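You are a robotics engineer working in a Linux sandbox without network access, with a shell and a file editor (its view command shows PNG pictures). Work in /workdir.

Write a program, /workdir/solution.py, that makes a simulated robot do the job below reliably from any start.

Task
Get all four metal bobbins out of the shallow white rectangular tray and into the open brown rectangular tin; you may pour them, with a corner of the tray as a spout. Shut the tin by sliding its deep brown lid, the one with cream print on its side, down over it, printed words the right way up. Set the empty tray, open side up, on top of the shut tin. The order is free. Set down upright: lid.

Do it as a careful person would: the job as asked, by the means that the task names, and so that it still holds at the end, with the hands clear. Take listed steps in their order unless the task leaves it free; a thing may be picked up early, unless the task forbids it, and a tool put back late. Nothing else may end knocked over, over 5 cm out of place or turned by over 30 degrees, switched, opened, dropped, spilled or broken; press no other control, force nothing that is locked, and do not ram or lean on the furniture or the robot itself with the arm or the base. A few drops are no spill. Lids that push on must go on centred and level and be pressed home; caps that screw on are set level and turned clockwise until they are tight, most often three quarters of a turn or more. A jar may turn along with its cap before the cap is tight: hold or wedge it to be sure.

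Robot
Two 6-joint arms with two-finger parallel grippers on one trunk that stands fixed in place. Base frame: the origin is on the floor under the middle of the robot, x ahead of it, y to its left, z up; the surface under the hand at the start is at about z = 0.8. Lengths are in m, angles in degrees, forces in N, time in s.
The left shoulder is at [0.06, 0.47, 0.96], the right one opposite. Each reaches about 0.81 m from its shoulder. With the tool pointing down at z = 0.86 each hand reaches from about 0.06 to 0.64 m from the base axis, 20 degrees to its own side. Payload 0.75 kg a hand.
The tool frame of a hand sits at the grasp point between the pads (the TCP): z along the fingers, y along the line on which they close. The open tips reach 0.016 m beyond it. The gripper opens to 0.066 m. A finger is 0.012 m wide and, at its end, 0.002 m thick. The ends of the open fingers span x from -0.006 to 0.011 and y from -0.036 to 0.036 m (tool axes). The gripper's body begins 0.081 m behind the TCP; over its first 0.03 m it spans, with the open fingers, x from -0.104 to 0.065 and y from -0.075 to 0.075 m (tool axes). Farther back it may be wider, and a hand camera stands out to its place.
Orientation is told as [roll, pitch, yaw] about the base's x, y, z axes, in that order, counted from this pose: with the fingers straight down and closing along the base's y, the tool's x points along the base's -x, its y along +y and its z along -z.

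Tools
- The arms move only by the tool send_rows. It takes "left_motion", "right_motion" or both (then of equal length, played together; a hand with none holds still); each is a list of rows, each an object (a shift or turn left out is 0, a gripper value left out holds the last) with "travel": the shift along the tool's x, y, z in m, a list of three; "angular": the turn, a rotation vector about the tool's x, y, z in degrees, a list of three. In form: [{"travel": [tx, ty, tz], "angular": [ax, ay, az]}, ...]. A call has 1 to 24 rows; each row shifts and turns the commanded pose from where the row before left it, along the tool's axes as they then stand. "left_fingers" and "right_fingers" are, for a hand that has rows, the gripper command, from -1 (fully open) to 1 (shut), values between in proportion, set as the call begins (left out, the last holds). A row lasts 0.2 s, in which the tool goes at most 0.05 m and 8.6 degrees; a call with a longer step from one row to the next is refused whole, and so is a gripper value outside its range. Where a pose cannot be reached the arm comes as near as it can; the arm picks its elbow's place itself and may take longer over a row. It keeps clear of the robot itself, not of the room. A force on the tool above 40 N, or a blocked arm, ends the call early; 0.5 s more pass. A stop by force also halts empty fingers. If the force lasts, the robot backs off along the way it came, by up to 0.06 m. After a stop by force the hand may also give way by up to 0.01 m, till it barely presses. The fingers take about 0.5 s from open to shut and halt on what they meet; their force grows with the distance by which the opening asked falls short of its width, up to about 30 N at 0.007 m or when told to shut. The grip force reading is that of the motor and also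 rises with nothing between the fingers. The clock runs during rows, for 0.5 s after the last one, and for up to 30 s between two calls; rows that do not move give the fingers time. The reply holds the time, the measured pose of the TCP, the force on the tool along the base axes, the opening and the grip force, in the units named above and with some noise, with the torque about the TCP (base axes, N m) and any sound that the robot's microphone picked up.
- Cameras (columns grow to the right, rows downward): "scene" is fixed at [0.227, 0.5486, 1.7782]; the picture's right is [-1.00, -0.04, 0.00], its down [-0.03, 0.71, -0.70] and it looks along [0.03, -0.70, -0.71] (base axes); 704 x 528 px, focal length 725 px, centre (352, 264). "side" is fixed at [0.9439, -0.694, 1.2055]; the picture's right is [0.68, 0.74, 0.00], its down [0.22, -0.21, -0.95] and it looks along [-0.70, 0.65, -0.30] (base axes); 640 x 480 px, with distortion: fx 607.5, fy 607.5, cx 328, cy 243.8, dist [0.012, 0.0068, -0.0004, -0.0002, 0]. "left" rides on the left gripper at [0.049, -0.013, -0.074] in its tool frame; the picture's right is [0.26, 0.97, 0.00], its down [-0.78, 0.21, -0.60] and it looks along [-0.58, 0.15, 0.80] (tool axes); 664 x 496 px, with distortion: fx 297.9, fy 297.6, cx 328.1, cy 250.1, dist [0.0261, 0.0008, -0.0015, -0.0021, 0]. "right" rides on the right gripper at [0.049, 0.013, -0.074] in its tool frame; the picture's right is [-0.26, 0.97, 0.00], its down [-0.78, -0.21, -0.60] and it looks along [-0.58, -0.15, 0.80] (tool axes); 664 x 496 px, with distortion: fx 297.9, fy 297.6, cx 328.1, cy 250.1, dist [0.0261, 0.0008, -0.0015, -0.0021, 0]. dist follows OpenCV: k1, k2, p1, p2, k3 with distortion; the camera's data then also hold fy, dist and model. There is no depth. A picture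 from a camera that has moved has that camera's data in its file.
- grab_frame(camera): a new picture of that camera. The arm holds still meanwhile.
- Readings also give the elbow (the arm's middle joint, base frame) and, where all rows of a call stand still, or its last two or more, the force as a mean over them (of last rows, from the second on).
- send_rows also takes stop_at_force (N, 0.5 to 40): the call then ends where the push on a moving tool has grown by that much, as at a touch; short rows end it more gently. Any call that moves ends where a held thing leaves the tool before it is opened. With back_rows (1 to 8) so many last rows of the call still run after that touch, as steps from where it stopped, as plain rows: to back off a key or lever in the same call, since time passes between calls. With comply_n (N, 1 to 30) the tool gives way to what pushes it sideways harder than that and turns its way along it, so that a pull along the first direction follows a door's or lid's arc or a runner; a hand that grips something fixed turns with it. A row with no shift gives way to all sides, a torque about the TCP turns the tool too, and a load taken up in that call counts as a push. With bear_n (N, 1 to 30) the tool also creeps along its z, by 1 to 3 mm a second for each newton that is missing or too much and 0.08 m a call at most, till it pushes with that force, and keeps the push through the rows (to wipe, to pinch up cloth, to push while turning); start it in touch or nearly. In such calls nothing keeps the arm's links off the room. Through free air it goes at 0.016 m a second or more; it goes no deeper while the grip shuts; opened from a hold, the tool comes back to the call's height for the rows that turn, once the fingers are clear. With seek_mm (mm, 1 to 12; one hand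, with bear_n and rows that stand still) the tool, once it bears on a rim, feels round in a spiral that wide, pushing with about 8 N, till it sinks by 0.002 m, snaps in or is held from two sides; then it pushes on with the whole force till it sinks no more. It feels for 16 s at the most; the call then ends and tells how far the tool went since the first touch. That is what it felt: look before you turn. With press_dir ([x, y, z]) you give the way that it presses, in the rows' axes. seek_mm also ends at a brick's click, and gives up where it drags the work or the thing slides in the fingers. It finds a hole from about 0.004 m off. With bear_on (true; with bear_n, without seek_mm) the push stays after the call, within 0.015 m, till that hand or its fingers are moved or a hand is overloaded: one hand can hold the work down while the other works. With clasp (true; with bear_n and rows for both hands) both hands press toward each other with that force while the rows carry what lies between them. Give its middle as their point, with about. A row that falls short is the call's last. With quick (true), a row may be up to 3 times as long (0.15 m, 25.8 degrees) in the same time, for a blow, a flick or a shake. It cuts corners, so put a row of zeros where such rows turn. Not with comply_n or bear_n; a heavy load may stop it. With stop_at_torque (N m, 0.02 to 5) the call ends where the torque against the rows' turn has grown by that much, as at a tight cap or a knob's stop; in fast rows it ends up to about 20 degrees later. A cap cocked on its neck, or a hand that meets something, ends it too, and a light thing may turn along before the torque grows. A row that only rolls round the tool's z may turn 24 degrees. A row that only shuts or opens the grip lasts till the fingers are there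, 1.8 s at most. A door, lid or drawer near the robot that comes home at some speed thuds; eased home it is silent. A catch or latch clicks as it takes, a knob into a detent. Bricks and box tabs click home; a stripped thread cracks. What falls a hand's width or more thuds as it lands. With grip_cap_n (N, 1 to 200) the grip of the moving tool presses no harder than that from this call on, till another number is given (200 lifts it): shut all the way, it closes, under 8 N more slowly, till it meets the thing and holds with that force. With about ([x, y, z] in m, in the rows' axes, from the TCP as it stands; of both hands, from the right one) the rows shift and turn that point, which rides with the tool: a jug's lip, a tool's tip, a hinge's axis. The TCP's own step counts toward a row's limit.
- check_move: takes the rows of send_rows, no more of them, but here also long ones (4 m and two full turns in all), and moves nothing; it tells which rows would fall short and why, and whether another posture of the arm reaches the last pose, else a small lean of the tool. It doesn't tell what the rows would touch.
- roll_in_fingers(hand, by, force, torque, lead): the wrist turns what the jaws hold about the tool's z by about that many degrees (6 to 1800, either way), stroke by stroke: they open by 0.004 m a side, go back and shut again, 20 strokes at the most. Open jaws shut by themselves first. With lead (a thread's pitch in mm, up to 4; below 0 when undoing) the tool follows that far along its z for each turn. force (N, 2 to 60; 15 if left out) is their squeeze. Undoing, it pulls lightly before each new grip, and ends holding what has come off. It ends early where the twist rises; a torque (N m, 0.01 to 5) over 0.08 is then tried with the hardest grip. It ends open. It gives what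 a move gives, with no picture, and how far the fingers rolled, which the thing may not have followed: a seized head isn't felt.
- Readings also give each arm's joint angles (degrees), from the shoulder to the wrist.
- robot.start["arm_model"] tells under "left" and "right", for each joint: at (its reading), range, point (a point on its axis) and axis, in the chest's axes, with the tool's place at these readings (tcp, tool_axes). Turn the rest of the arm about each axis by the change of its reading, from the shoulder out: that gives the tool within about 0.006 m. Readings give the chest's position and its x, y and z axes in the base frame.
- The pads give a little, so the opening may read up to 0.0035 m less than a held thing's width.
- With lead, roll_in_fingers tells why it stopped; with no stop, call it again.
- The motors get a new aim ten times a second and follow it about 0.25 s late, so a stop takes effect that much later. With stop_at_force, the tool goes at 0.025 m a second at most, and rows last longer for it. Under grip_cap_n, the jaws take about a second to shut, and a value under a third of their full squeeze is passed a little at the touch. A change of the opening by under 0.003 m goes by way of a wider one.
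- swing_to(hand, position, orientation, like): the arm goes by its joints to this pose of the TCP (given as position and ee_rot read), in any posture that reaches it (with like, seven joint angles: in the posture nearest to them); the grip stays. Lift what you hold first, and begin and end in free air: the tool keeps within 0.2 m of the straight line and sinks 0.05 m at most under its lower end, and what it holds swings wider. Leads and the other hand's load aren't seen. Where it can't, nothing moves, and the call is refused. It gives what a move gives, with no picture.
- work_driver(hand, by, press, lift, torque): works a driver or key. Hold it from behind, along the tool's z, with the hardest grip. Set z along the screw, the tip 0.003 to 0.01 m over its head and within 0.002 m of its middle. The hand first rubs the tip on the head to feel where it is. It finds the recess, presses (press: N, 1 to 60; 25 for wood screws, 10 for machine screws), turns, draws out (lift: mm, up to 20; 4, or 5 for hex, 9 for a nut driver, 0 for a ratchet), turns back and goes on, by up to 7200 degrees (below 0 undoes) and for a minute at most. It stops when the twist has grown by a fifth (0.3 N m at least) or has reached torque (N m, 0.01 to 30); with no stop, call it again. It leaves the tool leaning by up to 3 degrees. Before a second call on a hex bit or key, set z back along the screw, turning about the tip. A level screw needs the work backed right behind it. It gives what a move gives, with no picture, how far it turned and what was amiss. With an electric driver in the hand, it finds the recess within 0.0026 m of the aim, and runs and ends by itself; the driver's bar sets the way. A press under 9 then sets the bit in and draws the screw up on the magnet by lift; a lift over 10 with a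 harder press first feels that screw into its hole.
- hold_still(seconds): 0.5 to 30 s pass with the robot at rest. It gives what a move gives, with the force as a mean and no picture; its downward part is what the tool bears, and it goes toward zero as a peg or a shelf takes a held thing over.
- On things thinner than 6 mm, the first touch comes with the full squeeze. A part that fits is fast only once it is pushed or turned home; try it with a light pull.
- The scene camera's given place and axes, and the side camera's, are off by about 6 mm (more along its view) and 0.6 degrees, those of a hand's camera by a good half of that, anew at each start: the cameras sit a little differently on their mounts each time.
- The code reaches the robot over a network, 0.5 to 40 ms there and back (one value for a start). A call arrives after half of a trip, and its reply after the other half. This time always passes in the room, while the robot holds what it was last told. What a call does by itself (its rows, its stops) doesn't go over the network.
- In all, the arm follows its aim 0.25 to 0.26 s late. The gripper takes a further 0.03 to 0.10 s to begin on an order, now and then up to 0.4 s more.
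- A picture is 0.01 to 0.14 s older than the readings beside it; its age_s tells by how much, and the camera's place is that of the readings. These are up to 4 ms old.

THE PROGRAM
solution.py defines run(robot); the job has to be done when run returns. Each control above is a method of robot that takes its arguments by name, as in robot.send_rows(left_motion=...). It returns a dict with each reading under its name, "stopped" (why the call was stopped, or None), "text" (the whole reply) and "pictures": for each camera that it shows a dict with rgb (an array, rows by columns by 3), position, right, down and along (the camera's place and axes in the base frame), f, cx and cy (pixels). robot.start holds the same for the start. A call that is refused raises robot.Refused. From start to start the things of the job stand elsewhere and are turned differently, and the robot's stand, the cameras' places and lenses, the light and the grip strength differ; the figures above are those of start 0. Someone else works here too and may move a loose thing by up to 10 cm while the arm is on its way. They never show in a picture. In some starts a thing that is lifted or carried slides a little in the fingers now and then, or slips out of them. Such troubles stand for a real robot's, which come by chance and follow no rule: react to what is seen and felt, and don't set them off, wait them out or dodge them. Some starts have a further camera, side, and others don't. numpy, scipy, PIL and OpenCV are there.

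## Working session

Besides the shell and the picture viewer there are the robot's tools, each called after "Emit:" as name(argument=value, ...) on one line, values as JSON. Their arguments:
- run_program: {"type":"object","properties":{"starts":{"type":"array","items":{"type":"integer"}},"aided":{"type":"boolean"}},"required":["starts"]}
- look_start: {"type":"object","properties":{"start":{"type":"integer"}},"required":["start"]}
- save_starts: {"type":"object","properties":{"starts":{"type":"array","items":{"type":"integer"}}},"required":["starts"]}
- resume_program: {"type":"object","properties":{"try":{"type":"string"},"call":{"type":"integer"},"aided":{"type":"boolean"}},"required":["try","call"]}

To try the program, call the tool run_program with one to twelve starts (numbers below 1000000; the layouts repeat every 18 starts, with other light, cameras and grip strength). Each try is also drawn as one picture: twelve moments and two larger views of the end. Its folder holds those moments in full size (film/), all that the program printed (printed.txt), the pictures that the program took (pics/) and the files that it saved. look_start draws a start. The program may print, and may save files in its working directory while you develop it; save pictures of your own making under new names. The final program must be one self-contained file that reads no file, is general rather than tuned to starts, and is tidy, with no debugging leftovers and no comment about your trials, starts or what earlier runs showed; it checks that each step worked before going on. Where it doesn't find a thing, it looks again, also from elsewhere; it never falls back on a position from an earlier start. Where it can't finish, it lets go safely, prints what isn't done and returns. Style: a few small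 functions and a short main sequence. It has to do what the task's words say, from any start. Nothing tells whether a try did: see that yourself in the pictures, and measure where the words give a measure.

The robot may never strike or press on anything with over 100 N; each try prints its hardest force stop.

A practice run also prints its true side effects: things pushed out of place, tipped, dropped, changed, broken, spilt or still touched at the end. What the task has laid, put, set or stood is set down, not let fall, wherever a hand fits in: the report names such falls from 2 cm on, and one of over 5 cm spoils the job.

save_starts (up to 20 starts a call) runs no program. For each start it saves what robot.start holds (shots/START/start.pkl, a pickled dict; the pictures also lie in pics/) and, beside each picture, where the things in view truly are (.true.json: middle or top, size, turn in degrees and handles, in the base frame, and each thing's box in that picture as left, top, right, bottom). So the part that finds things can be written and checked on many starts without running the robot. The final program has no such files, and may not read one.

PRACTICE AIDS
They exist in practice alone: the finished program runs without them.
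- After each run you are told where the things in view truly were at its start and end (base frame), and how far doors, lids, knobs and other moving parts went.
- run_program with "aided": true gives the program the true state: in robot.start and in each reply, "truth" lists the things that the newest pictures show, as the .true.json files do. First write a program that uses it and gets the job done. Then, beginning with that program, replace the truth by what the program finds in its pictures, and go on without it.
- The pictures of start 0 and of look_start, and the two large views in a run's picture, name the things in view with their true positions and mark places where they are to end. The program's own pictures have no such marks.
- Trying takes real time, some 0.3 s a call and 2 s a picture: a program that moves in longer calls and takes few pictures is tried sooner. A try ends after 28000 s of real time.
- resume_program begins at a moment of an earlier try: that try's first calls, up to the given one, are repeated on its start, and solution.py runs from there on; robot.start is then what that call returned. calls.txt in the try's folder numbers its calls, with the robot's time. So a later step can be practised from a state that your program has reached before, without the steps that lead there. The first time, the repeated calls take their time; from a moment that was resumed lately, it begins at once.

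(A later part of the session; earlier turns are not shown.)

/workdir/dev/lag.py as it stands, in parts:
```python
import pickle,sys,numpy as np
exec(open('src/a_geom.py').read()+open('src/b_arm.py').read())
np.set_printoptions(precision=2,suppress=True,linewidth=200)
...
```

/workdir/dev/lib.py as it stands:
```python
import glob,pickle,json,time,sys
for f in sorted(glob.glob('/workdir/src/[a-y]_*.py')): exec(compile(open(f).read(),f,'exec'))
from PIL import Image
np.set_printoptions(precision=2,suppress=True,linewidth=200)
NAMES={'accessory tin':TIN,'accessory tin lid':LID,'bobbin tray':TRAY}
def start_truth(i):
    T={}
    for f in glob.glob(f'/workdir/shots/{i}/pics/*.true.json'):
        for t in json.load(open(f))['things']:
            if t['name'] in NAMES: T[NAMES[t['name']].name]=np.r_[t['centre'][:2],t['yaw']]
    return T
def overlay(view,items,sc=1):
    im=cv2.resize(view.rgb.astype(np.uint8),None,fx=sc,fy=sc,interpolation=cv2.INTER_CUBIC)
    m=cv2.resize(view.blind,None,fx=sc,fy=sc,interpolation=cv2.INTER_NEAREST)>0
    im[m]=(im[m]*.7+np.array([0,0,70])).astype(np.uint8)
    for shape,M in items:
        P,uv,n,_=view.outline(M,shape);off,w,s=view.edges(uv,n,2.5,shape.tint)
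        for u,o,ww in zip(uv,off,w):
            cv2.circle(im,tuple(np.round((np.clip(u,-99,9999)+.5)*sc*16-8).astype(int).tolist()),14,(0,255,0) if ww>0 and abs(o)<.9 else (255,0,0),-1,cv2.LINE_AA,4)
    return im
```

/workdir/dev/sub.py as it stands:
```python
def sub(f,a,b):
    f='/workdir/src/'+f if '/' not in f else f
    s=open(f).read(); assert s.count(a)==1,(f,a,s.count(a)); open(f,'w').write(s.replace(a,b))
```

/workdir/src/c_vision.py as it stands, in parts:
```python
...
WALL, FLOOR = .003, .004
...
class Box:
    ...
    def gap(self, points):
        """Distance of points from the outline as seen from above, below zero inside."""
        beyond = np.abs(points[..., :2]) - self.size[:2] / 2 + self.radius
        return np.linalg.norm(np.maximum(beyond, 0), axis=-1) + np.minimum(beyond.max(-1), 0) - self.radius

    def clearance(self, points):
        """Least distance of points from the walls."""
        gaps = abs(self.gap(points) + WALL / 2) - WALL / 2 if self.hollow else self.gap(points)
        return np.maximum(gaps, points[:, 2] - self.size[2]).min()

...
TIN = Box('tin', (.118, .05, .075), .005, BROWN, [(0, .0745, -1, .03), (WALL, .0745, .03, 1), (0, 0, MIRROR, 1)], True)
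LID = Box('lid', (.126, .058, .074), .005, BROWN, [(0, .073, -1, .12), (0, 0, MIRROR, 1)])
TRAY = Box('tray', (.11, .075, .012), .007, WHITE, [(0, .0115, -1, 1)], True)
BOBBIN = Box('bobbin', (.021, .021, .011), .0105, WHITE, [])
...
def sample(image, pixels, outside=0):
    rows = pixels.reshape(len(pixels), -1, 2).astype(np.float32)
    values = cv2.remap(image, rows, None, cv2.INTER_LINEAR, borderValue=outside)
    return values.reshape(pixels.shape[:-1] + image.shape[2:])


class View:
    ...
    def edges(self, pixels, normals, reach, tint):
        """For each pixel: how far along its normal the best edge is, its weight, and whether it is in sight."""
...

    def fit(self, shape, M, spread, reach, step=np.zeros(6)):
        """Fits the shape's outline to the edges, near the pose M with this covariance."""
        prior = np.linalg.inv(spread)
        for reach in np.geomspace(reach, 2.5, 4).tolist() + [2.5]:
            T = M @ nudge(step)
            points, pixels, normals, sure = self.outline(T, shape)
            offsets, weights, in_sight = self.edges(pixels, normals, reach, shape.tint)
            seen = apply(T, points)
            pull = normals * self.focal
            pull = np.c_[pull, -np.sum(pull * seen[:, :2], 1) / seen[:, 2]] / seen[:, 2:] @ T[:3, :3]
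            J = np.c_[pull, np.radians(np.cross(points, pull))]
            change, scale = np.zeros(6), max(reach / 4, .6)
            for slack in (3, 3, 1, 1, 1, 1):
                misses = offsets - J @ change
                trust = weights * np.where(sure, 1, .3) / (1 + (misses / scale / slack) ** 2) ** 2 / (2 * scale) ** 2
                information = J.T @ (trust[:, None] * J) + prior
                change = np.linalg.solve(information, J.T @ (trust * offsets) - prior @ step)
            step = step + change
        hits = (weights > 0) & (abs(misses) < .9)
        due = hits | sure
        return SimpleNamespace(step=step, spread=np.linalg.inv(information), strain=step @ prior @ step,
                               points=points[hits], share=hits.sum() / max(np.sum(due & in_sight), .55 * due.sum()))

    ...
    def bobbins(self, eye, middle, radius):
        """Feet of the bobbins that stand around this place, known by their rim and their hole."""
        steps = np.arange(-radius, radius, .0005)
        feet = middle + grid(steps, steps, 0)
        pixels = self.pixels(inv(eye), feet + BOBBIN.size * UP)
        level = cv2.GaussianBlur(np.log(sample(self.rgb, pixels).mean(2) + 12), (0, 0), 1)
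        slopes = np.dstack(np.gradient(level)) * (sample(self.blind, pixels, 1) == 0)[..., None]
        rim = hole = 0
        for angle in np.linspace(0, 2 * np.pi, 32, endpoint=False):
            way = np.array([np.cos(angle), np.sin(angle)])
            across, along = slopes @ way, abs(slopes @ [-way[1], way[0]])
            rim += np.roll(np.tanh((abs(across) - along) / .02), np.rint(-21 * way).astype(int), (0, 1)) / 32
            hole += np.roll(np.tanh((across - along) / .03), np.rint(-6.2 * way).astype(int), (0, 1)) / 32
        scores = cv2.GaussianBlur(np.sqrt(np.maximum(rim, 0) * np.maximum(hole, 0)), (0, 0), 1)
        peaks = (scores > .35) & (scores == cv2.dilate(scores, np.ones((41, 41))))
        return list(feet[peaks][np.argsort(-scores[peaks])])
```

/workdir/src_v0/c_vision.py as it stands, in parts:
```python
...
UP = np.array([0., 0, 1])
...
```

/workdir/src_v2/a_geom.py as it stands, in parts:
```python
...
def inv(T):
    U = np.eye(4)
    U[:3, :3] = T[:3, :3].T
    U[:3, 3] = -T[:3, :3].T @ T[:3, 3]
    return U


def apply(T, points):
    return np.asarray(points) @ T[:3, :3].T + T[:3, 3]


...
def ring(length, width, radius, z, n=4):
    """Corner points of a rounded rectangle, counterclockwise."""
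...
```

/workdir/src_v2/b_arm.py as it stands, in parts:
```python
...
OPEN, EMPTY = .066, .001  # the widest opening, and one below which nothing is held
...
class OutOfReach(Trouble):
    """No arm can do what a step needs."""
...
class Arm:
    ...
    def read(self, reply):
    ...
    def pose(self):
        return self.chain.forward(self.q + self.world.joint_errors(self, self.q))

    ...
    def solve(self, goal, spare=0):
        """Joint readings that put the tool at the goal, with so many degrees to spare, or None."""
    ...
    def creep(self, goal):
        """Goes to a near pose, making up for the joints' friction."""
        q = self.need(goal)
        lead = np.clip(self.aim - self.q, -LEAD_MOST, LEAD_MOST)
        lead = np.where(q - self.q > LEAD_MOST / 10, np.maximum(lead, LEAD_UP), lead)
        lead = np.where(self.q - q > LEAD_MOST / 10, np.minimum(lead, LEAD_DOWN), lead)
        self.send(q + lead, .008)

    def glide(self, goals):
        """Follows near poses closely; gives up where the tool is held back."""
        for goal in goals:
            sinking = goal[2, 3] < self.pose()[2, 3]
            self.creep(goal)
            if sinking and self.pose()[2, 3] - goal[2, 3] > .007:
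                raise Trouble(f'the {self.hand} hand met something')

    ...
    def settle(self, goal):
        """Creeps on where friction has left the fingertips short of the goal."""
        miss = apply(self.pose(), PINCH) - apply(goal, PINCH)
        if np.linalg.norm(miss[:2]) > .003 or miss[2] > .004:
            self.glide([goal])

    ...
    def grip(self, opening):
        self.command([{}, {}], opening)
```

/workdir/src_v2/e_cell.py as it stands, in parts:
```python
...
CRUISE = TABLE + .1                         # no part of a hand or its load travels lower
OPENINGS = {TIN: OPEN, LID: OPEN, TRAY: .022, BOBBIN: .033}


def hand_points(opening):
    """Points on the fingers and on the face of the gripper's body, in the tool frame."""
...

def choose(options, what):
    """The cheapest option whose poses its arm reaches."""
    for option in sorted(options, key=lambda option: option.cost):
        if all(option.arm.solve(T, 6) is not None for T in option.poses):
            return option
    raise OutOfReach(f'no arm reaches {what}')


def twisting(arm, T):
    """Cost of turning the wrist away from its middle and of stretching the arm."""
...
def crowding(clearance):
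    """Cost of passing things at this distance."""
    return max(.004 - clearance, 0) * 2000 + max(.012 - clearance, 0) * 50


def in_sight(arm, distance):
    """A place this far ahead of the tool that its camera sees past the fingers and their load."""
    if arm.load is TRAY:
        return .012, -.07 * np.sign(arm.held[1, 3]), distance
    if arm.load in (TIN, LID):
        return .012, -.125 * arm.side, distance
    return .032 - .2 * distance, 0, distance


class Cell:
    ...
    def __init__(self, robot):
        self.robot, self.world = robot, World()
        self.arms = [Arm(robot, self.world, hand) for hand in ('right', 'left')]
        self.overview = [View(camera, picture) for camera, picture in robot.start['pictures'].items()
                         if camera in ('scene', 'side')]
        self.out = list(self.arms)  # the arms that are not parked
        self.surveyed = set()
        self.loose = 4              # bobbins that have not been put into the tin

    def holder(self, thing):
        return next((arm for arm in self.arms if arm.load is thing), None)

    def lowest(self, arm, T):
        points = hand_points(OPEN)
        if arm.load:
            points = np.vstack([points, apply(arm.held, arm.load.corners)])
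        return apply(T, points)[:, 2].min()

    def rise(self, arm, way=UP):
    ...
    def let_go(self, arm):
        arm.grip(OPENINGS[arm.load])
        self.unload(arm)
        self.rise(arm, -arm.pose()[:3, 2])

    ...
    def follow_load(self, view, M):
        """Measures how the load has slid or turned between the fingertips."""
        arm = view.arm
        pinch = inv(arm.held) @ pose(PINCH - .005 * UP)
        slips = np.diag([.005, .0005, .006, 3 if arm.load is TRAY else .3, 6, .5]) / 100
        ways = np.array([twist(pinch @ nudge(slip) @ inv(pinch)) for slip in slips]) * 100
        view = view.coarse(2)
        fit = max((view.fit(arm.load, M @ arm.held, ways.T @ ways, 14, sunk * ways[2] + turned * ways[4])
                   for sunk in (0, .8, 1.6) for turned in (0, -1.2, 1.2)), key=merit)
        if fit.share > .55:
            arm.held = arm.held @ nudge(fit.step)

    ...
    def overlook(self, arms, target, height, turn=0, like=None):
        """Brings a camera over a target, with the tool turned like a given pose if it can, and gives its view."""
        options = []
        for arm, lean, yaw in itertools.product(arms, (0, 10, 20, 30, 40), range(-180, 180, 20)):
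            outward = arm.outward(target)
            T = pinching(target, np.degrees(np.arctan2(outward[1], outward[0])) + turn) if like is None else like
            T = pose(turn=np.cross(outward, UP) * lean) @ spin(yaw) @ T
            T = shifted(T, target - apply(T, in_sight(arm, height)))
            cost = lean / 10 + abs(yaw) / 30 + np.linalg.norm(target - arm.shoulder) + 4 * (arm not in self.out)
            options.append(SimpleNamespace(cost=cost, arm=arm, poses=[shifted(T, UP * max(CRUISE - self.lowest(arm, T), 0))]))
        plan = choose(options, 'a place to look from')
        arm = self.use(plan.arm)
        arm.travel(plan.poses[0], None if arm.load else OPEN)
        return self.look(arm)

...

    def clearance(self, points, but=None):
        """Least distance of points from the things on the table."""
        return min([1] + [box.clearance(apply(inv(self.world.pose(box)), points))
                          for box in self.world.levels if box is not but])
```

```bash
cd /workdir; cat src/f_steps.py; cat dev/z_log.py dev/build.sh dev/sub.py dev/b5.py
```

```text
# ---------------------------------------------------------------- the job

# Where each box is pinched, and the yaw of the tool there, in its own frame.
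PINCHES = {TIN: [((0, 0, .05), 0)], LID: [((0, 0, .048), 0)],
           TRAY: [((0, .036, .003), 0), ((0, -.036, .003), 0), ((.0535, 0, .003), 90), ((-.0535, 0, .003), 90)]}
WIDTHS = {TIN: (.044, .054), LID: (.053, .062), TRAY: (EMPTY, .006), BOBBIN: (.007, .025)}  # as read when held
LEANS = range(-40, 41, 10)  # about the line on which the fingers close
MIDDLE = (.3, 0)
SEAT = TABLE + .004  # height of the lid's foot on the shut tin
# The tilted lid's low corner is hooked over a corner of the tin. It nudges the tin along its length
# while that tilt is taken out, then across. Each row holds how far it has gone along and across
# and how deep it is (mm), and its tilt across and along (degrees).
HOOK = [(-12, -14, -18, 22, 9), (-11, -12, -4, 22, 9), (-9, -10, 7, 22, 9), (-6, -8, 12, 22, 9),
        (-1, -7, 13, 22, 9), (2.5, -7, 13, 22, 8), (4, -7, 13, 22, 5.5), (5.5, -7, 13, 22, 3),
        (5, -6, 12, 22, 0), (4.5, -2, 10.5, 21, 0), (4.5, 2, 9.5, 18, 0), (4.5, 4, 9.5, 14, 0),
        (4.5, 5.5, 9.5, 10, 0), (4.5, 7, 10, 6.5, 0), (4.5, 7.5, 13, 3.5, 0), (4.5, 7, 19, 0, 0),
        (4, 6.5, 29, 0, 0), (4, 6.5, 41, 0, 0), (4, 6.5, 53, 0, 0), (4, 6.5, 63, 0, 0), (4, 6.5, 70, 0, 0), (4, 6.5, 75, 0, 0)]


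def hooking():
    """The lid's paths onto the tin, in the tin's frame."""
    for sx, sy, flip in itertools.product((1, -1), (1, -1), (0, 180)):
        signs = np.array([sx, sy, -1])
        corner = TIN.size * signs * [-.5, -.5, -1]
        middle = pose((LID.size / 2 - WALL) * [sx, sy, 0]) @ spin(flip)
        yield [pose(corner + signs * row[:3] / 1000, (0, -sx * row[4], 0)) @ pose(turn=(sy * row[3], 0, 0)) @ middle
               for row in HOOK]


def lowering(T):
    """The path straight down to a pose."""
    return [shifted(T, UP * gap) for gap in (.035, .022, .012, .005, 0)]


def placings(arm, held, frame, paths):
    """Options to lead a held box along one of the paths, which are given in this frame."""
    for path in paths:
        tools = [frame @ step @ inv(held) for step in path]
        yield SimpleNamespace(cost=twisting(arm, tools[1]) + twisting(arm, tools[-1]), arm=arm, path=path,
                              poses=[shifted(tools[0], UP * .02), tools[-1]] + tools[::4])


def takings(cell, box, base, paths):
    """Options to pick the box up such that it can be led along one of the paths, given in the base's frame."""
    points = hand_points(OPENINGS[box])
    for (place, yaw), flip, lean in itertools.product(PINCHES[box], (0, 180), LEANS):
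        grip = pinching(place, yaw + flip, apply(spin(yaw), (0, lean, 0)))
        T = cell.world.pose(box) @ grip
        cost = abs(lean) / 10 + yaw / 180 + crowding(cell.clearance(apply(T, points), box))
        for arm in cell.arms:
            for then in placings(arm, inv(grip), cell.world.pose(base), paths):
                yield SimpleNamespace(cost=cost + twisting(arm, T) + then.cost, arm=arm, grip=grip,
                                      poses=[T, T @ pose(-.1 * UP), shifted(T, .1 * UP)] + then.poses)


def seize(cell, arm, thing, source, grip):
    """Brings the fingers down around a thing, shuts them and lifts it."""
    goal = source @ grip
    arm.approach(goal, -goal[:3, 2], CRUISE + .01 - goal[2, 3] if thing in (TRAY, BOBBIN) else .06, OPENINGS[thing])
    arm.settle(goal)
    arm.grip(0)
    low, high = WIDTHS[thing]
    if not low < arm.width < high:
        raise Trouble(f'the fingers missed the {thing.name}')
    arm.load, arm.held, arm.source = thing, inv(grip), source
    cell.world.levels.pop(thing, None)
    cell.rise(arm)


def take(cell, box, base, paths):
    """Picks the box up, unless it is held, for one of the paths; gives the arm that holds it."""
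    cell.know(base, box)
    if not cell.holder(box):
        cell.survey(choose(takings(cell, box, base, paths), f'the {box.name}').arm, base, box)
        plan = choose(takings(cell, box, base, paths), f'the {box.name}')
        cell.confirm(plan.arm, box, plan.poses[0])
        seize(cell, plan.arm, box, cell.world.pose(box), plan.grip)
    return cell.holder(box)


def set_down(cell, arm, path):
    """Leads the load along a path and lets it go where it rests at the end."""
    arm.travel(shifted(path[0], UP * max(.02, CRUISE - path[0][2, 3])) @ inv(arm.held))
    cell.look(arm)
    try:
        arm.glide([step @ inv(arm.held) for step in path])
    except Trouble:
        if (arm.pose() @ arm.held)[2, 3] > path[-1][2, 3] + .018:
            raise
    cell.let_go(arm)


def bring(cell, box, base, paths):
    """Takes the box and leads it along one of the paths onto the base."""
    world, arm = cell.world, take(cell, box, base, paths)
    plan = choose(placings(arm, arm.held, world.pose(base), paths), f'the {base.name}')
    cell.confirm(arm, base, plan.poses[1])
    world.forget(base.name, world.place(base))
    set_down(cell, arm, world.pose(base) @ np.array(plan.path))


def fetch(cell, box):
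    """Moves a box to a free place that both arms reach."""
    cell.know(box)
    world = cell.world
    places = [place for place in grid(np.arange(.3, .42, .03), np.arange(-.15, .16, .03), TABLE).reshape(-1, 3)
              if cell.clearance(place + ring(.13, .13, .065, 0), box) > .03]
    place = min(places, key=lambda place: apart(place, MIDDLE) + .3 * apart(place, world.place(TIN)))
    paths = [lowering(pose(place, (0, 0, yaw))) for yaw in range(0, 360, 30)]
    arm = take(cell, box, box, inv(world.pose(box)) @ np.array(paths))
    set_down(cell, arm, choose(placings(arm, arm.held, np.eye(4), paths), 'a free place').path)


def put_back(cell, arm):
    set_down(cell, cell.use(arm), lowering(arm.source))


def bobbin_grips(cell, arm, foot, others):
    """Options to pinch a bobbin."""
    points = hand_points(OPENINGS[BOBBIN])
    for yaw, lean in itertools.product(cell.world.place(TRAY)[2] + np.arange(0, 360, 15), LEANS):
        T = pinching(foot + UP * (.001 + abs(lean) / 15000), yaw, apply(spin(yaw), (0, lean, 0)))
        near = apply(T, points)
        clearance = min([cell.clearance(near)] + [BOBBIN.clearance(near - other) for other in others if other is not foot])
        yield SimpleNamespace(cost=abs(lean) / 10 + twisting(arm, T) + crowding(clearance), arm=arm, foot=foot,
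                              poses=[T, T @ pose(-.1 * UP), shifted(T, .1 * UP)])


def bobbin_drops(cell, arm):
    """Options to let a bobbin go deep in the tin."""
    tin = cell.world.pose(TIN)
    points = np.vstack([hand_points(OPENINGS[BOBBIN]), ring(.021, .021, .0105, .016) + PINCH * [1, 1, 0]])
    along = (-.014, .014)[cell.loose % 2]
    for yaw, lean, across, depth in itertools.product((90, -90), range(0, 41, 10), range(-9, 10, 3), (42, 34, 26, 18)):
        place = apply(tin, (along, across / 1000, TIN.size[2] - depth / 1000))
        T = pinching(place, heading(tin) + yaw, np.cross(arm.outward(place), UP) * lean)
        cost = lean / 10 - depth / 10 + twisting(arm, T) + crowding(cell.clearance(apply(T, points)) + .0005)
        yield SimpleNamespace(cost=cost, arm=arm, poses=[T, T @ pose(-.08 * UP)])


def bobbins_in_tray(cell, view):
    tray = cell.world.pose(TRAY)
    feet = view.bobbins(cell.world.eye(view), apply(tray, FLOOR * UP), .075)
    return [foot for foot in feet if TRAY.gap(apply(inv(tray), foot)) < 0]


def bobbin_arm(cell, place):
    """The arm that gets from this place into the tin most easily."""
    options = []
    for arm in cell.arms:
        try:
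            grip, drop = choose(bobbin_grips(cell, arm, place, []), ''), choose(bobbin_drops(cell, arm), '')
            options.append(SimpleNamespace(cost=grip.cost + drop.cost - (cell.out == [arm]), arm=arm, poses=[]))
        except OutOfReach:
            continue
    return choose(options, 'both the bobbins and the tin').arm


def find_bobbins(cell):
    """Feet of bobbins that are not yet in the tin."""
    feet = bobbins_in_tray(cell, cell.locate(TRAY))
    for turn in (-70, 70) if cell.loose else ():
        if not feet:
            view = cell.overlook(cell.arms, cell.top(TRAY), .12, turn)
            feet = bobbins_in_tray(cell, view) if cell.watch(view, TRAY) else []
    return feet


def take_bobbin(cell, feet):
    """Picks up one of these bobbins."""
    arm = bobbin_arm(cell, np.mean(feet, 0))
    plan = choose([grip for foot in feet for grip in bobbin_grips(cell, arm, foot, feet)], 'a bobbin')
    cell.survey(arm, TIN, TRAY)
    view = cell.overlook([arm], plan.foot + BOBBIN.size * UP, .1, like=plan.poses[0])
    cell.watch(view, None)
    feet = view.bobbins(cell.world.eye(view), plan.foot, .022)
    if not feet:
        raise Trouble('the bobbin is no longer there')
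    seize(cell, arm, BOBBIN, pose(feet[0]), shifted(plan.poses[0], -plan.foot))


def drop_bobbin(cell, arm):
    cell.confirm(arm, TIN, choose(bobbin_drops(cell, arm), 'the tin').poses[0], .075)
    goal = choose(bobbin_drops(cell, arm), 'the tin').poses[0]
    arm.approach(goal, -goal[:3, 2], .07)
    cell.loose -= 1
    cell.let_go(arm)


def fill_tin(cell):
    cell.know(LID, TIN)
    for _ in range(8):
        if not cell.holder(BOBBIN):
            feet = find_bobbins(cell)
            if not feet:
                return
            take_bobbin(cell, feet)
        drop_bobbin(cell, cell.holder(BOBBIN))
    raise Trouble('there are still bobbins about')


def is_shut(cell):
    """Whether the lid stands home where the tin was, and the tin nowhere else."""
    world, place = cell.world, cell.world.place(LID)
    if cell.holder(LID) or apart(place, world.place(TIN)) > .04:
        return False
    world.levels.pop(TIN, None)
    if not cell.seek(LID, place, SEAT, .03):
        return False
    cell.look_over()
    hints = [hint for view in cell.overview for hint, fit in world.guesses(view, TIN, TABLE, place[:2] - .14, place[:2] + .14, 3)
             if sound(fit)]
    if any(cell.seek(TIN, hint, TABLE, .03) for hint in hints):
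        del world.levels[LID]
    return LID in world.levels


def shut_tin(cell):
    if not is_shut(cell):
        bring(cell, LID, TIN, list(hooking()))
        if not is_shut(cell):
            raise Trouble('the tin is not shut')


def is_stacked(cell):
    place = cell.world.place(TRAY)
    near = not cell.holder(TRAY) and apart(place, cell.world.place(LID)) < .04
    return near and cell.seek(TRAY, place, SEAT + LID.size[2], .03)


def stack_tray(cell):
    if not is_stacked(cell):
        bring(cell, TRAY, LID, [lowering(pose(LID.size * UP, (0, 0, flip))) for flip in (0, 180)])
        if not is_stacked(cell):
            raise Trouble('the tray is not on the tin')


def recover(cell):
    """Gets the hands clear after a mishap."""
    for arm in cell.out:
        if arm.load and arm.width < EMPTY:
            cell.unload(arm)
        if not arm.load and not arm.opening:
            arm.grip(min(arm.width + .012, OPEN))
        cell.rise(arm)


def persist(cell, step, movable):
    """Tries a step till it works; where the arms do not reach, the movable boxes are fetched nearer in turn."""
    trouble = None
    for _ in range(10):
        try:
            recover(cell)
            if isinstance(trouble, OutOfReach):
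                if holders := [arm for arm in cell.arms if arm.load]:
                    put_back(cell, holders[0])
                elif movable:
                    fetch(cell, movable.pop(0))
            step(cell)
            return True
        except (Trouble, cell.robot.Refused) as error:
            print(error)
            trouble = error
    return False


def finish(cell):
    """Sets down what is still held and parks the arms."""
    for _ in range(3):
        with contextlib.suppress(Trouble, cell.robot.Refused):
            recover(cell)
            for arm in cell.arms:
                if arm.load:
                    put_back(cell, arm)
            cell.use(None)
            return


def run(robot):
    cell = Cell(robot)
    steps = [(fill_tin, [TRAY, TIN]), (shut_tin, [LID, TIN]), (stack_tray, [TRAY])]
    while steps and persist(cell, *steps[0]):
        steps.pop(0)
    finish(cell)
    for step, _ in steps:
        print('not done:', step.__name__.replace('_', ' the '))


# ---- development only
import pickle as _pickle, time as _time, traceback as _tb
np.set_printoptions(precision=2, suppress=True, linewidth=200)
_LOG = []; _ST = {}
_N = {'tin': 'accessory tin', 'lid': 'accessory tin lid', 'tray': 'bobbin tray'}
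class _Spy:
    def __init__(s, robot): s._r = robot; s.start = robot.start; s.Refused = robot.Refused; s.n = 0; s.last = robot.start; s.truth = {}; s.things = None
    def __getattr__(s, name):
        f = getattr(s._r, name)
        def g(**kw):
            s.n += 1; r = f(**kw)
            if 'time' in r: s.last = r
            for t in r.get('truth') or []:
                if 'size' in t: s.truth[t['name']] = t
            s.things = r.get('truth')
            if r.get('stopped') or 'out of reach' in r['text'] or 'sound' in r['text']: print('   !! stopped', s.n, r.get('stopped'), '::', r['text'].replace('\n', ' | '))
            return r
        return g
def _rel(arm):
    T = _ST['spy'].truth
    if not T or not arm.load or arm.load is BOBBIN: return ''
    a, b = T.get(_N[arm.load.name]), T.get(_N['tin' if arm.load is LID else 'lid'])
    if not a or not b: return ''
    d = apply(pose(turn=(0, 0, -b['yaw'])), np.array(a['centre']) - b['centre']) * 1000
    est = (apply(arm.pose() @ arm.held, arm.load.size * UP / 2) - a['centre']) * 1000
    return f"rel {d.round(1)} dyaw {wrap(a['yaw'] - b['yaw'], 180)} tilt {a['tilt']} {b['tilt']} base {b['centre']} est-true {est.round(1)}"
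_creep = Arm.creep
def _spy_creep(s, goal):
    _creep(s, goal)
    T = s.pose(); tip = s.held[:3, 3] if s.load else PINCH
    print(f"      g{_ST['spy'].n} z {goal[2, 3]:.3f} err", ((apply(T, tip) - apply(goal, tip)) * 1000).round(1), twist(T @ inv(goal))[3:].round(1), 'F', s.push, 'w', s.width, _rel(s))
Arm.creep = _spy_creep
_grip = Arm.grip
def _spy_grip(s, opening):
    n = _ST['spy'].n; _grip(s, opening)
    if _ST['spy'].n > n and opening != OPEN: print(f"   grip {_ST['spy'].n} {s.hand} {opening} -> {s.width} force {_ST['spy'].last[s.hand + '_finger_force']}")
Arm.grip = _spy_grip
_spot = World.spot
def _spy_spot(s, view, box, *a, **k):
    old = s.place(box); ok = _spot(s, view, box, *a, **k)
    if ok or k.get('radius', 1):
        t = _ST['spy'].truth.get(_N[box.name])
        e = '' if not t else f"true err {((s.place(box)[:2] - t['centre'][:2]) * 1000).round(1)} {wrap(s.place(box)[2] - t['yaw'], 180):.1f}"
        f = s.measure_box(view, box) if box in s.levels else None
        print(f"   spot {_ST['spy'].n} {view.camera} {box.name} {ok} share {f.share if f else 0:.2f} at {s.place(box)[0]:.3f} {s.place(box)[1]:.3f} {s.place(box)[2]:.1f} moved {np.hypot(*(s.place(box) - old)[:2]) * 1000:.1f}", e)
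    return ok
World.spot = _spy_spot
_bobbins = View.bobbins
def _spy_bobbins(s, eye, middle, radius):
    feet = _bobbins(s, eye, middle, radius); _LOG[-1].setdefault('bobbins', []).append((eye, middle, radius, feet))
    true = [np.array(t['centre']) for t in _ST['spy'].things or [] if t['name'].endswith(' bobbin')]
    print(f"   bobbins {_ST['spy'].n}", *[(f[:2] * 1000).round() if not true else min(((f - t)[:2] * 1000 for t in true), key=np.linalg.norm).round(1) for f in feet])
    return feet
View.bobbins = _spy_bobbins
_follow = Cell.follow_load
def _spy_follow(s, view, M):
    old = view.arm.held; _follow(s, view, M)
    print(f"   load {_ST['spy'].n} {view.arm.load.name} change", twist(inv(old) @ view.arm.held) * [1e3, 1e3, 1e3, 1, 1, 1], _rel(view.arm))
Cell.follow_load = _spy_follow
_view = View.__init__
def _spy_view(s, camera, picture, arm=None):
    _view(s, camera, picture, arm); w = _ST['cell'].world
    _LOG.append(dict(n=_ST['spy'].n, camera=camera, picture={k: v for k, v in picture.items() if k != 'rgb'}, jpg=cv2.imencode('.png', picture['rgb'])[1], q=arm and arm.q, width=arm and arm.width,
                     load=arm and arm.load and (arm.load.name, arm.held), x=w.x.copy(), P=w.P.copy(), levels={b.name: l for b, l in w.levels.items()}, things=_ST['spy'].things))
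View.__init__ = _spy_view
_cell = Cell.__init__
def _spy_cell(s, robot): _ST['cell'] = s; _cell(s, robot)
Cell.__init__ = _spy_cell
_run = run
def run(robot):
    _ST['spy'] = _Spy(robot); t = _time.time()
    try: _run(_ST['spy'])
    except Exception: print(_tb.format_exc())
    _pickle.dump(({k: v for k, v in robot.start.items() if k != 'pictures'}, _LOG), open('log.pkl', 'wb'))
    w = _ST['cell'].world
    for h in ('right', 'left'): print(h, w.x[w.slots[h + ' joints']], w.x[w.slots[h]] * [1e3, 1e3, 1e3, 1, 1, 1])
    print('real', round(_time.time() - t), 'cpu', round(_time.process_time()), 'calls', _ST['spy'].n)
#!/bin/sh
cd /workdir; if [ "$1" = final ]; then cat src/[a-y]_*.py > solution.py; else cat src/[a-y]_*.py dev/z_log.py > solution.py; fi; python3 -m py_compile solution.py && wc -l solution.py
def sub(f,a,b):
    f='/workdir/src/'+f if '/' not in f else f
    s=open(f).read(); assert s.count(a)==1,(f,a,s.count(a)); open(f,'w').write(s.replace(a,b))
exec(open('/workdir/dev/bench.py').read())
import os
B=pickle.load(open('/tmp/B.pkl','rb'))
steps=np.arange(-.075,.075,.0005)
if not os.path.exists('/tmp/B2.pkl'):
    for o in B:
        v=get(SET[o['i']])[0];o['mid']=apply(o['tray'],FLOOR*UP);feet=o['mid']+grid(steps,steps,0);u=v.pixels(inv(o['eye']),feet+BOBBIN.size*UP)
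        o['rgb']=sample(v.rgb,u).astype(np.uint8);o['blind']=sample(v.blind,u,1)
    pickle.dump(B,open('/tmp/B2.pkl','wb'))
B=pickle.load(open('/tmp/B2.pkl','rb'))
def maps(o,blur=1,k=.02):
    level=cv2.GaussianBlur(np.log(np.float32(o['rgb'])+12),(0,0),blur)
    gx,gy=(g*(o['blind']==0)[...,None] for g in np.gradient(level,axis=(0,1)))
    rim=hole=dark=0
    for a in np.linspace(0,np.pi,16,endpoint=False):
        w=np.array([np.cos(a),np.sin(a)])
        ac=gx*np.float32(w[0])+gy*np.float32(w[1]);al=gy*np.float32(w[0])-gx*np.float32(w[1])
        e=np.tanh((abs(ac).mean(2)-abs(al).mean(2))/k)
        for s in(1,-1):
            rim+=np.roll(e,np.rint(-21*s*w).astype(int),(0,1))/32
            hole+=np.roll(e,np.rint(-6.2*s*w).astype(int),(0,1))/32
    return rim,hole
def test(name,score,M):
    tp=[];fp=[];err=[]
    for o,m in zip(B,M):
        sc=cv2.GaussianBlur(np.float32(score(*m)),(0,0),1);feet=o['mid']+grid(steps,steps,0)
        pk=(sc==cv2.dilate(sc,np.ones((41,41))))&(TRAY.gap(apply(inv(o['tray']),feet))<-.009)&(sc>0)
        P,S=feet[pk],sc[pk];used=np.zeros(len(P),bool)
        for f in o['feet']:
            i,j=np.rint((f-o['mid'])[:2]/.0005+150).astype(int)
            d=np.linalg.norm(P-f,axis=1) if len(P) else np.array([1.])
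            if o['blind'][i-21:i+22,j-21:j+22].any(): used|=d<.004;continue
            if d.min()<.003: used[d.argmin()]=True;tp.append((S[d.argmin()],o['i'],f));err.append(d.min())
            else: tp.append((0,o['i'],f))
        fp+=[(s,o['i'],p) for s,p in zip(S[~used],P[~used])]
    tp.sort(key=lambda t:t[0]);fp.sort(key=lambda t:-t[0])
    print(name,len(tp),'low',np.array([t[0] for t in tp[:8]]),np.percentile([t[0] for t in tp],[5,50]),'false',np.array([t[0] for t in fp[:8]]),'err',np.percentile(err,[50,95])*1000)
    return tp,fp
for blur,k in((1,.02),(1,.01),(.7,.02),(1,.04)):
    M=[maps(o,blur,k) for o in B];print(blur,k)
    test('rim',lambda r,h:r,M)
    test('geo',lambda r,h:np.sqrt(np.maximum(r,0)*np.maximum(h,0)),M)
    res=test('.7r+.3h',lambda r,h:.7*r+.3*h,M)
    if (blur,k)==(1,.02): tp,fp=res
ims=[]
for s,i,f in tp[:8]+fp[:8]:
    o=next(o for o in B if o['i']==i);c=(f-o['mid'])[:2]/.0005+150
    im=cv2.resize(cv2.getRectSubPix(o['rgb'],(80,80),(c[1],c[0])),(160,160),interpolation=cv2.INTER_CUBIC);cv2.circle(im,(80,80),42,(0,255,0),1);cv2.putText(im,f"{s:.2f} {SET[i]['run'][4:]} {SET[i]['n']}",(2,12),0,.45,(0,255,255),1);ims.append(im)
sheet(ims,'/tmp/a.png',8)
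```

```bash
cd /workdir; ls runs | tail -20; for d in runs/010* runs/011*; do echo "== $d"; grep -v '^  ' $d/printed.txt | grep -v '^right\|^left' | head -12; done
```

```text
009_start3
009_start4
009_start8
010_start3
010_start4
010_start8
011_start109
011_start110
011_start113
011_start114
011_start115
011_start117
011_start118
011_start119
011_start120
011_start123
011_start124
011_start125
012_start119
013_start119
== runs/010_start3
real 615 cpu 52 calls 224
== runs/010_start4
real 661 cpu 58 calls 233
== runs/010_start8
the tin is not shut
real 657 cpu 59 calls 233
== runs/011_start109
the fingers missed the bobbin
the left hand met something
real 671 cpu 65 calls 252
== runs/011_start110
the fingers missed the lid
the lid has been moved
stopped in row 4 (right hand): the held thing left the tool; the commanded pose is now the measured one
real 785 cpu 81 calls 285
== runs/011_start113
real 587 cpu 56 calls 224
== runs/011_start114
the bobbin is no longer there
the bobbin is no longer there
the fingers missed the bobbin
the right hand met something
the right hand met something
the right hand met something
the right hand met something
the bobbin is no longer there
the right hand met something
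the right hand met something
not done: fill the tin
not done: shut the tin
== runs/011_start115
the right hand met something
the lid has been moved
the tin is not shut
the tin is not to be found
real 896 cpu 107 calls 309
== runs/011_start117
real 584 cpu 53 calls 223
== runs/011_start118
real 572 cpu 53 calls 218
== runs/011_start119
the fingers missed the bobbin
real 587 cpu 55 calls 230
== runs/011_start120
the bobbin is no longer there
the fingers missed the bobbin
real 658 cpu 63 calls 245
== runs/011_start123
real 601 cpu 57 calls 223
== runs/011_start124
real 600 cpu 60 calls 229
== runs/011_start125
the bobbin is no longer there
the bobbin is no longer there
the bobbin is no longer there
the bobbin is no longer there
the bobbin is no longer there
the bobbin is no longer there
the bobbin is no longer there
the bobbin is no longer there
the bobbin is no longer there
the bobbin is no longer there
not done: fill the tin
not done: shut the tin
```

```bash
cd /workdir; cat dev/logs.py dev/bench.py dev/t7.py dev/ov.py; ls runs/011_start114* | head -20
```

```text
exec(open('/workdir/dev/lib.py').read())
BOX={b.name:b for b in (TIN,LID,TRAY)}
def load_log(run):
    s,L=pickle.load(open(run+'/log.pkl','rb'));K={h:Chain(s,h) for h in('left','right')}
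    for e in L:
        W=World();W.x,W.P=e['x'].copy(),e['P'].copy();W.levels={BOX[n]:l for n,l in e['levels'].items()}
        pic=dict(e['picture'],rgb=cv2.imdecode(e['jpg'],1))
        arm=None if e['q'] is None else SimpleNamespace(hand=e['camera'],chain=K[e['camera']],q=e['q'])
        e['view']=View(e['camera'],pic,arm);e['W']=W;e['arm']=arm
    return s,L
BOX['bobbin']=BOBBIN
def prepared(L,k):
    e=L[k];v=e['view'];W=L[min(k+1,len(L)-1)]['W'];items=[]
    if e['arm']:
        M=inv(W.mount(v))
        for part in Fingers(e['width']).parts: v.cover(M,part)
    lv=dict(e['W'].levels);lv.update(W.levels);W=copy.copy(W);W.levels=lv
    if e['load']:
        b=BOX[e['load'][0]];nxt=L[min(k+1,len(L)-1)]['load'];held=e['load'][1]
        if b is not BOBBIN: items.append((b,M@held))
    return e,v,W,items
exec(open('/workdir/dev/logs.py').read())
SET=pickle.load(open('/tmp/set.pkl','rb'))
def get(e):
    W=World();W.x,W.P=e['x'].copy(),e['P'].copy();W.levels={BOX[n]:l for n,l in e['levels'].items()}
    arm=SimpleNamespace(hand=e['camera'],chain=Chain(e['start'],e['camera']),q=e['q'])
    v=View(e['camera'],dict(e['picture'],rgb=cv2.imdecode(e['jpg'],1)),arm)
    W.forget('play',0)
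    if not W.x[W.slots[e['camera']]].any(): W.calibrate(v,Fingers(e['width']))
    M=inv(W.mount(v))
    for part in Fingers(e['width']).parts: v.cover(M,part)
    if e['load']:
        b=BOX[e['load'][0]];held=e['held1'][1] if e['held1'] and e['held1'][0]==b.name else e['load'][1]
        v.cover(M@held,b.corners,4)
    T={NAMES[t['name']]:t for t in e['things'] if t['name'] in NAMES and not(e['load'] and e['load'][0]==NAMES[t['name']].name)}
    if LID in T and TIN in T and apart(T[LID]['centre'],T[TIN]['centre'])<.03: del T[TIN]
    return v,W,T
def level_of(b,t): return {TIN:TABLE,LID:SEAT if t['centre'][2]>.84 else TABLE,TRAY:SEAT+.074 if t['centre'][2]>.85 else TABLE}[b]
def sheet(ims,out,cols=4):
    while len(ims)%cols: ims.append(ims[0]*0)
    Image.fromarray(np.vstack([np.hstack(ims[i:i+cols]) for i in range(0,len(ims),cols)])).save(out)
def crop(v,items,label,size=300):
    im=overlay(v,items,1);b,M=items[0];u=v.pixels(M,b.corners);c=(u.min(0)+u.max(0))/2;r=int(min(max((u.max(0)-u.min(0)).max()*1.15,120),480))
    im=cv2.resize(cv2.getRectSubPix(im,(r,r),tuple(np.clip(c,0,[663,495]).tolist())),(size,size),interpolation=cv2.INTER_AREA);cv2.putText(im,label,(3,14),0,.45,(0,255,255),1);return im
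exec(open('/workdir/dev/lib.py').read())
def lean(T): return np.degrees(np.arccos(-T[2,2]))
def plan(cell,T):
    W=cell.world;W.levels={};o='';ok=[]
    for b in (TIN,LID,TRAY): W.put(b,T[b.name])
    try:
        feet=[apply(W.pose(TRAY),(a*.025,b*.017,FLOOR)) for a in(1,-1) for b in(1,-1)]
        arm=bobbin_arm(cell,np.mean(feet,0));d=choose(bobbin_drops(cell,arm),'drop');o+=f'{arm.hand} drop {d.cost:.1f} lean {lean(d.poses[0]):.0f} z {apply(d.poses[0],PINCH)[2]:.3f} '
        g=[choose(bobbin_grips(cell,arm,f,feet),'bobbin') for f in feet]
        o+=str([(round(float(p.cost),1),round(lean(p.poses[0]))) for p in g])
    except Trouble as e: o+='!!'+str(e)
    try:
        p=choose(takings(cell,LID,TIN,list(hooking())),'lid');o+=f' | lid {p.arm.hand} {p.cost:.1f} lean {lean(p.grip):.0f}'
    except Trouble as e: o+=' | !!'+str(e)
    W.put(LID,T['tin'],SEAT);del W.levels[TIN]
    try:
        p=choose(takings(cell,TRAY,LID,[lowering(pose(LID.size*UP,(0,0,f))) for f in(0,180)]),'tray');o+=f' | tray {p.arm.hand} {p.cost:.1f} lean {lean(p.grip):.0f} {apply(p.grip,PINCH)[:2]}'
    except Trouble as e: o+=' | !!'+str(e)
    return o
if __name__=='__main__':
  for i in range(18):
    s=pickle.load(open(f'shots/{i}/start.pkl','rb'));cell=Cell(SimpleNamespace(start=s));t=time.time()
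    print(i,plan(cell,start_truth(i)),f'{time.time()-t:.1f}s')
exec(open('/workdir/dev/logs.py').read())
if __name__=='__main__':
    s,L=load_log(sys.argv[1]);ims=[]
    for k,e in enumerate(L):
        if str(e['n']) in sys.argv[3:]:
            e,v,W,items=prepared(L,k)
            im=overlay(v,items+[(b,inv(W.eye(v))@W.pose(b)) for b in W.levels],1);cv2.putText(im,str(e['n']),(5,20),0,.7,(255,255,0),2);ims.append(cv2.resize(im,(664,496)))
    while len(ims)%2: ims.append(ims[0]*0)
    Image.fromarray(np.vstack([np.hstack(ims[i:i+2]) for i in range(0,len(ims),2)])).save(sys.argv[2])
calls.txt
film
film.png
log.pkl
pics
printed.txt
solution.py
```

```bash
cd /workdir; cp -r src src_v3; cat > /tmp/ed1.py <<'EOF'
exec(open('/workdir/dev/sub.py').read())
# --- vision
s=open('/workdir/src/c_vision.py').read()
i=s.index("        level = cv2.GaussianBlur(np.log(sample(self.rgb, pixels).mean(2) + 12), (0, 0), 1)\n        slopes = np.dstack(np.gradient")
s=s[:i]+'''        level = cv2.GaussianBlur(np.log(sample(self.rgb, pixels) + 12), (0, 0), 1)
        slopes = np.stack(np.gradient(level, axis=(0, 1)), -1) * (sample(self.blind, pixels, 1) == 0)[..., None, None]
        scores = 0
        for angle in np.linspace(0, np.pi, 16, endpoint=False):
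            way = np.array([np.cos(angle), np.sin(angle)])
            edge = np.tanh((abs(slopes @ way) - abs(slopes @ [-way[1], way[0]])).mean(2) / .02)
            for (size, weight), sign in itertools.product(((21, .7), (6.2, .3)), (1, -1)):
                scores += np.roll(edge, np.rint(sign * size * way).astype(int), (0, 1)) * weight / 32
        scores = cv2.GaussianBlur(scores, (0, 0), 1)
        peaks = (scores > .5) & (scores == cv2.dilate(scores, cv2.getStructuringElement(cv2.MORPH_ELLIPSE, (69, 69))))
        return list(feet[peaks][np.argsort(-scores[peaks])])
'''
open('/workdir/src/c_vision.py','w').write(s)
sub('c_vision.py','''    def clearance(self, points):
        """Least distance of points from the walls."""
        gaps = abs(self.gap(points) + WALL / 2) - WALL / 2 if self.hollow else self.gap(points)
''','''    def clearance(self, points, inside=False):
        """Least distance of points from the walls, on their outer or inner side."""
        gaps = -self.gap(points) - WALL if inside else self.gap(points)
''')
sub('c_vision.py','''    def fit(self, shape, M, spread, reach, step=np.zeros(6)):
        """Fits the shape's outline to the edges, near the pose M with this covariance."""''','''    def fit(self, shape, M, spread, reach, step=np.zeros(6), least=.55):
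        """Fits the shape's outline to the edges, near the pose M with this covariance.

        The share tells how much of the outline in sight, taken as at least this part of it, lies on edges.
        """''')
sub('c_vision.py',"max(np.sum(due & in_sight), .55 * due.sum()))","max(np.sum(due & in_sight), least * due.sum()))")
# --- arm
sub('b_arm.py','''        for goal in goals:
            sinking = goal[2, 3] < self.pose()[2, 3]
''','''        for count, goal in enumerate(goals):
            sinking = count and goal[2, 3] < self.pose()[2, 3]
''')
sub('b_arm.py',"self.glide([goal])","self.creep(goal)")
# --- cell
sub('e_cell.py','''OPENINGS = {TIN: OPEN, LID: OPEN, TRAY: .022, BOBBIN: .033}
''','''OPENINGS = {TIN: OPEN, LID: OPEN, TRAY: .022, BOBBIN: .033}  # to take a thing
RELEASES = {TIN: OPEN, LID: OPEN, TRAY: .010, BOBBIN: .030}  # and to let it go
''')
sub('e_cell.py','''def choose(options, what):
    """The cheapest option whose poses its arm reaches."""
    for option in sorted(options, key=lambda option: option.cost):
        if all(option.arm.solve(T, 6) is not None for T in option.poses):
            return option
    raise OutOfReach(f'no arm reaches {what}')


''','')
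sub('e_cell.py',"return .032 - .2 * distance, 0, distance","return .022 - .2 * distance, 0, distance")
sub('e_cell.py','''        self.loose = 4              # bobbins that have not been put into the tin
''','''        self.loose = 4              # bobbins that have not been put into the tin
        self.mishaps = 0            # since the last thing that went well

    def choose(self, options, what):
        """The cheapest option whose poses its arm reaches; after mishaps others get a chance too."""
        chance = np.random.default_rng(self.mishaps)
        for option in sorted(options, key=lambda option: option.cost + chance.random() * min(self.mishaps, 4) / 2):
            if all(option.arm.solve(T, 6) is not None for T in option.poses):
                return option
        raise OutOfReach(f'no arm reaches {what}')
''')
sub('e_cell.py',"arm.grip(OPENINGS[arm.load])","arm.grip(RELEASES[arm.load])")
sub('e_cell.py',"plan = choose(options, 'a place to look from')","plan = self.choose(options, 'a place to look from')")
sub('e_cell.py',"14, sunk * ways[2] + turned * ways[4])","14, sunk * ways[2] + turned * ways[4], .25)")
sub('e_cell.py','''    def clearance(self, points, but=None):
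        """Least distance of points from the things on the table."""
        return min([1] + [box.clearance(apply(inv(self.world.pose(box)), points))
''','''    def clearance(self, points, but=None, inside=None):
        """Least distance of points from the things on the table."""
        return min([1] + [box.clearance(apply(inv(self.world.pose(box)), points), box is inside)
''')
# --- steps
s=open('/workdir/src/f_steps.py').read()
import re
s=re.sub(r'(?<![\w.])choose\(','cell.choose(',s)
open('/workdir/src/f_steps.py','w').write(s)
sub('f_steps.py',"BOBBIN: (.007, .025)}","BOBBIN: (.007, .0212)}")
sub('f_steps.py',"foot + UP * (.001 + abs(lean) / 15000)","foot + UP * (.003 + abs(lean) / 15000)")
sub('f_steps.py',"clearance = min([cell.clearance(near)] +","clearance = min([cell.clearance(near, inside=TRAY)] +")
sub('f_steps.py',"crowding(cell.clearance(apply(T, points)) + .0005)","crowding(cell.clearance(apply(T, points), inside=TIN) + .0005)")
sub('f_steps.py',"points = np.vstack([hand_points(OPENINGS[BOBBIN]), ring(","points = np.vstack([hand_points(RELEASES[BOBBIN]), ring(")
sub('f_steps.py',"TRAY.gap(apply(inv(tray), foot)) < 0]","TRAY.gap(apply(inv(tray), foot)) < -.009]")
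sub('f_steps.py',"'the tin').poses[0], .075)","'the tin').poses[0], .095)")
EOF
python3 /tmp/ed1.py; cat dev/lib.py; grep -n "met something" -B12 -A3 runs/011_start109/printed.txt | head -60
```

```text
import glob,pickle,json,time,sys
for f in sorted(glob.glob('/workdir/src/[a-y]_*.py')): exec(compile(open(f).read(),f,'exec'))
from PIL import Image
np.set_printoptions(precision=2,suppress=True,linewidth=200)
NAMES={'accessory tin':TIN,'accessory tin lid':LID,'bobbin tray':TRAY}
def start_truth(i):
    T={}
    for f in glob.glob(f'/workdir/shots/{i}/pics/*.true.json'):
        for t in json.load(open(f))['things']:
            if t['name'] in NAMES: T[NAMES[t['name']].name]=np.r_[t['centre'][:2],t['yaw']]
    return T
def overlay(view,items,sc=1):
    im=cv2.resize(view.rgb.astype(np.uint8),None,fx=sc,fy=sc,interpolation=cv2.INTER_CUBIC)
    m=cv2.resize(view.blind,None,fx=sc,fy=sc,interpolation=cv2.INTER_NEAREST)>0
    im[m]=(im[m]*.7+np.array([0,0,70])).astype(np.uint8)
    for shape,M in items:
        P,uv,n,_=view.outline(M,shape);off,w,s=view.edges(uv,n,2.5,shape.tint)
        for u,o,ww in zip(uv,off,w):
            cv2.circle(im,tuple(np.round((np.clip(u,-99,9999)+.5)*sc*16-8).astype(int).tolist()),14,(0,255,0) if ww>0 and abs(o)<.9 else (255,0,0),-1,cv2.LINE_AA,4)
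    return im
161-      g197 z 0.885 err [-0.3 -0.4  1.4] [ 0.2 -0.   0.1] F 5.1 w 0.0573 rel [ 0.  0. 24.] dyaw 0.0 tilt 0 0 base [0.367, -0.013, 0.837] est-true [-1.2 -2.4 -0.6]
162-      g198 z 0.875 err [ 0.1  0.  -1.5] [ 0.1  0.  -0.1] F 4.5 w 0.0573 rel [ 0.  0. 11.] dyaw -1.0 tilt 0 0 base [0.367, -0.013, 0.837] est-true [-0.8 -2.  -0.5]
163-      g199 z 0.868 err [ 0.  -0.1 -0.3] [ 0.2 -0.  -0.2] F 7.9 w 0.0573 rel [0. 0. 5.] dyaw -1.0 tilt 0 0 base [0.367, -0.013, 0.837] est-true [-0.9 -2.1 -0.3]
164-      g200 z 0.863 err [-0.1 -0.2  4.3] [ 0.1  0.  -0.2] F 6.2 w 0.0573 rel [0. 0. 5.] dyaw -1.0 tilt 0 0 base [0.367, -0.013, 0.837] est-true [-1.  -2.2 -0.7]
165-      g202 z 0.866 err [-1.4 -1.8 -5. ] [-0.7  0.2  0.1] F -4.6 w 0.0658 
166-      g203 z 0.878 err [-1.  -1.1 -6.2] [-0.6  0.3  0. ] F -8.8 w 0.0658 
167-      g204 z 0.895 err [ 0.5  0.4 -0.5] [-0.1 -0.1  0.1] F -6.8 w 0.0658 
168-   spot 207 right lid True share 0.99 at 0.366 -0.016 57.9 moved 1.1 true err [-0.9 -2.9] -0.1
169-   spot 212 left lid True share 0.79 at 0.368 -0.014 58.7 moved 2.2 true err [ 0.8 -1.5] 0.7
170-   spot 214 left lid True share 0.96 at 0.363 -0.015 57.9 moved 4.7 true err [-3.8 -2.4] -0.1
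171-   spot 216 left tray True share 1.00 at 0.281 0.149 -91.5 moved 0.2 true err [ 2.6 -2.1] -0.5
172-      g218 z 0.888 err [ 0.3 -1.1  7.5] [-0.6 -0.5  0.5] F 6.3 w 0.0224 
173:the left hand met something
174-      g219 z 0.902 err [-1.9  1.8 -1.4] [0.2 0.3 0.1] F -9.1 w 0.0224 
175-      g220 z 0.914 err [-0.3  0.3  0.9] [ 0.2  0.2 -0.3] F -6.1 w 0.0224 
176-   spot 223 left tray True share 0.99 at 0.281 0.149 -91.5 moved 0.2 true err [ 2.7 -2.1] -0.5
```

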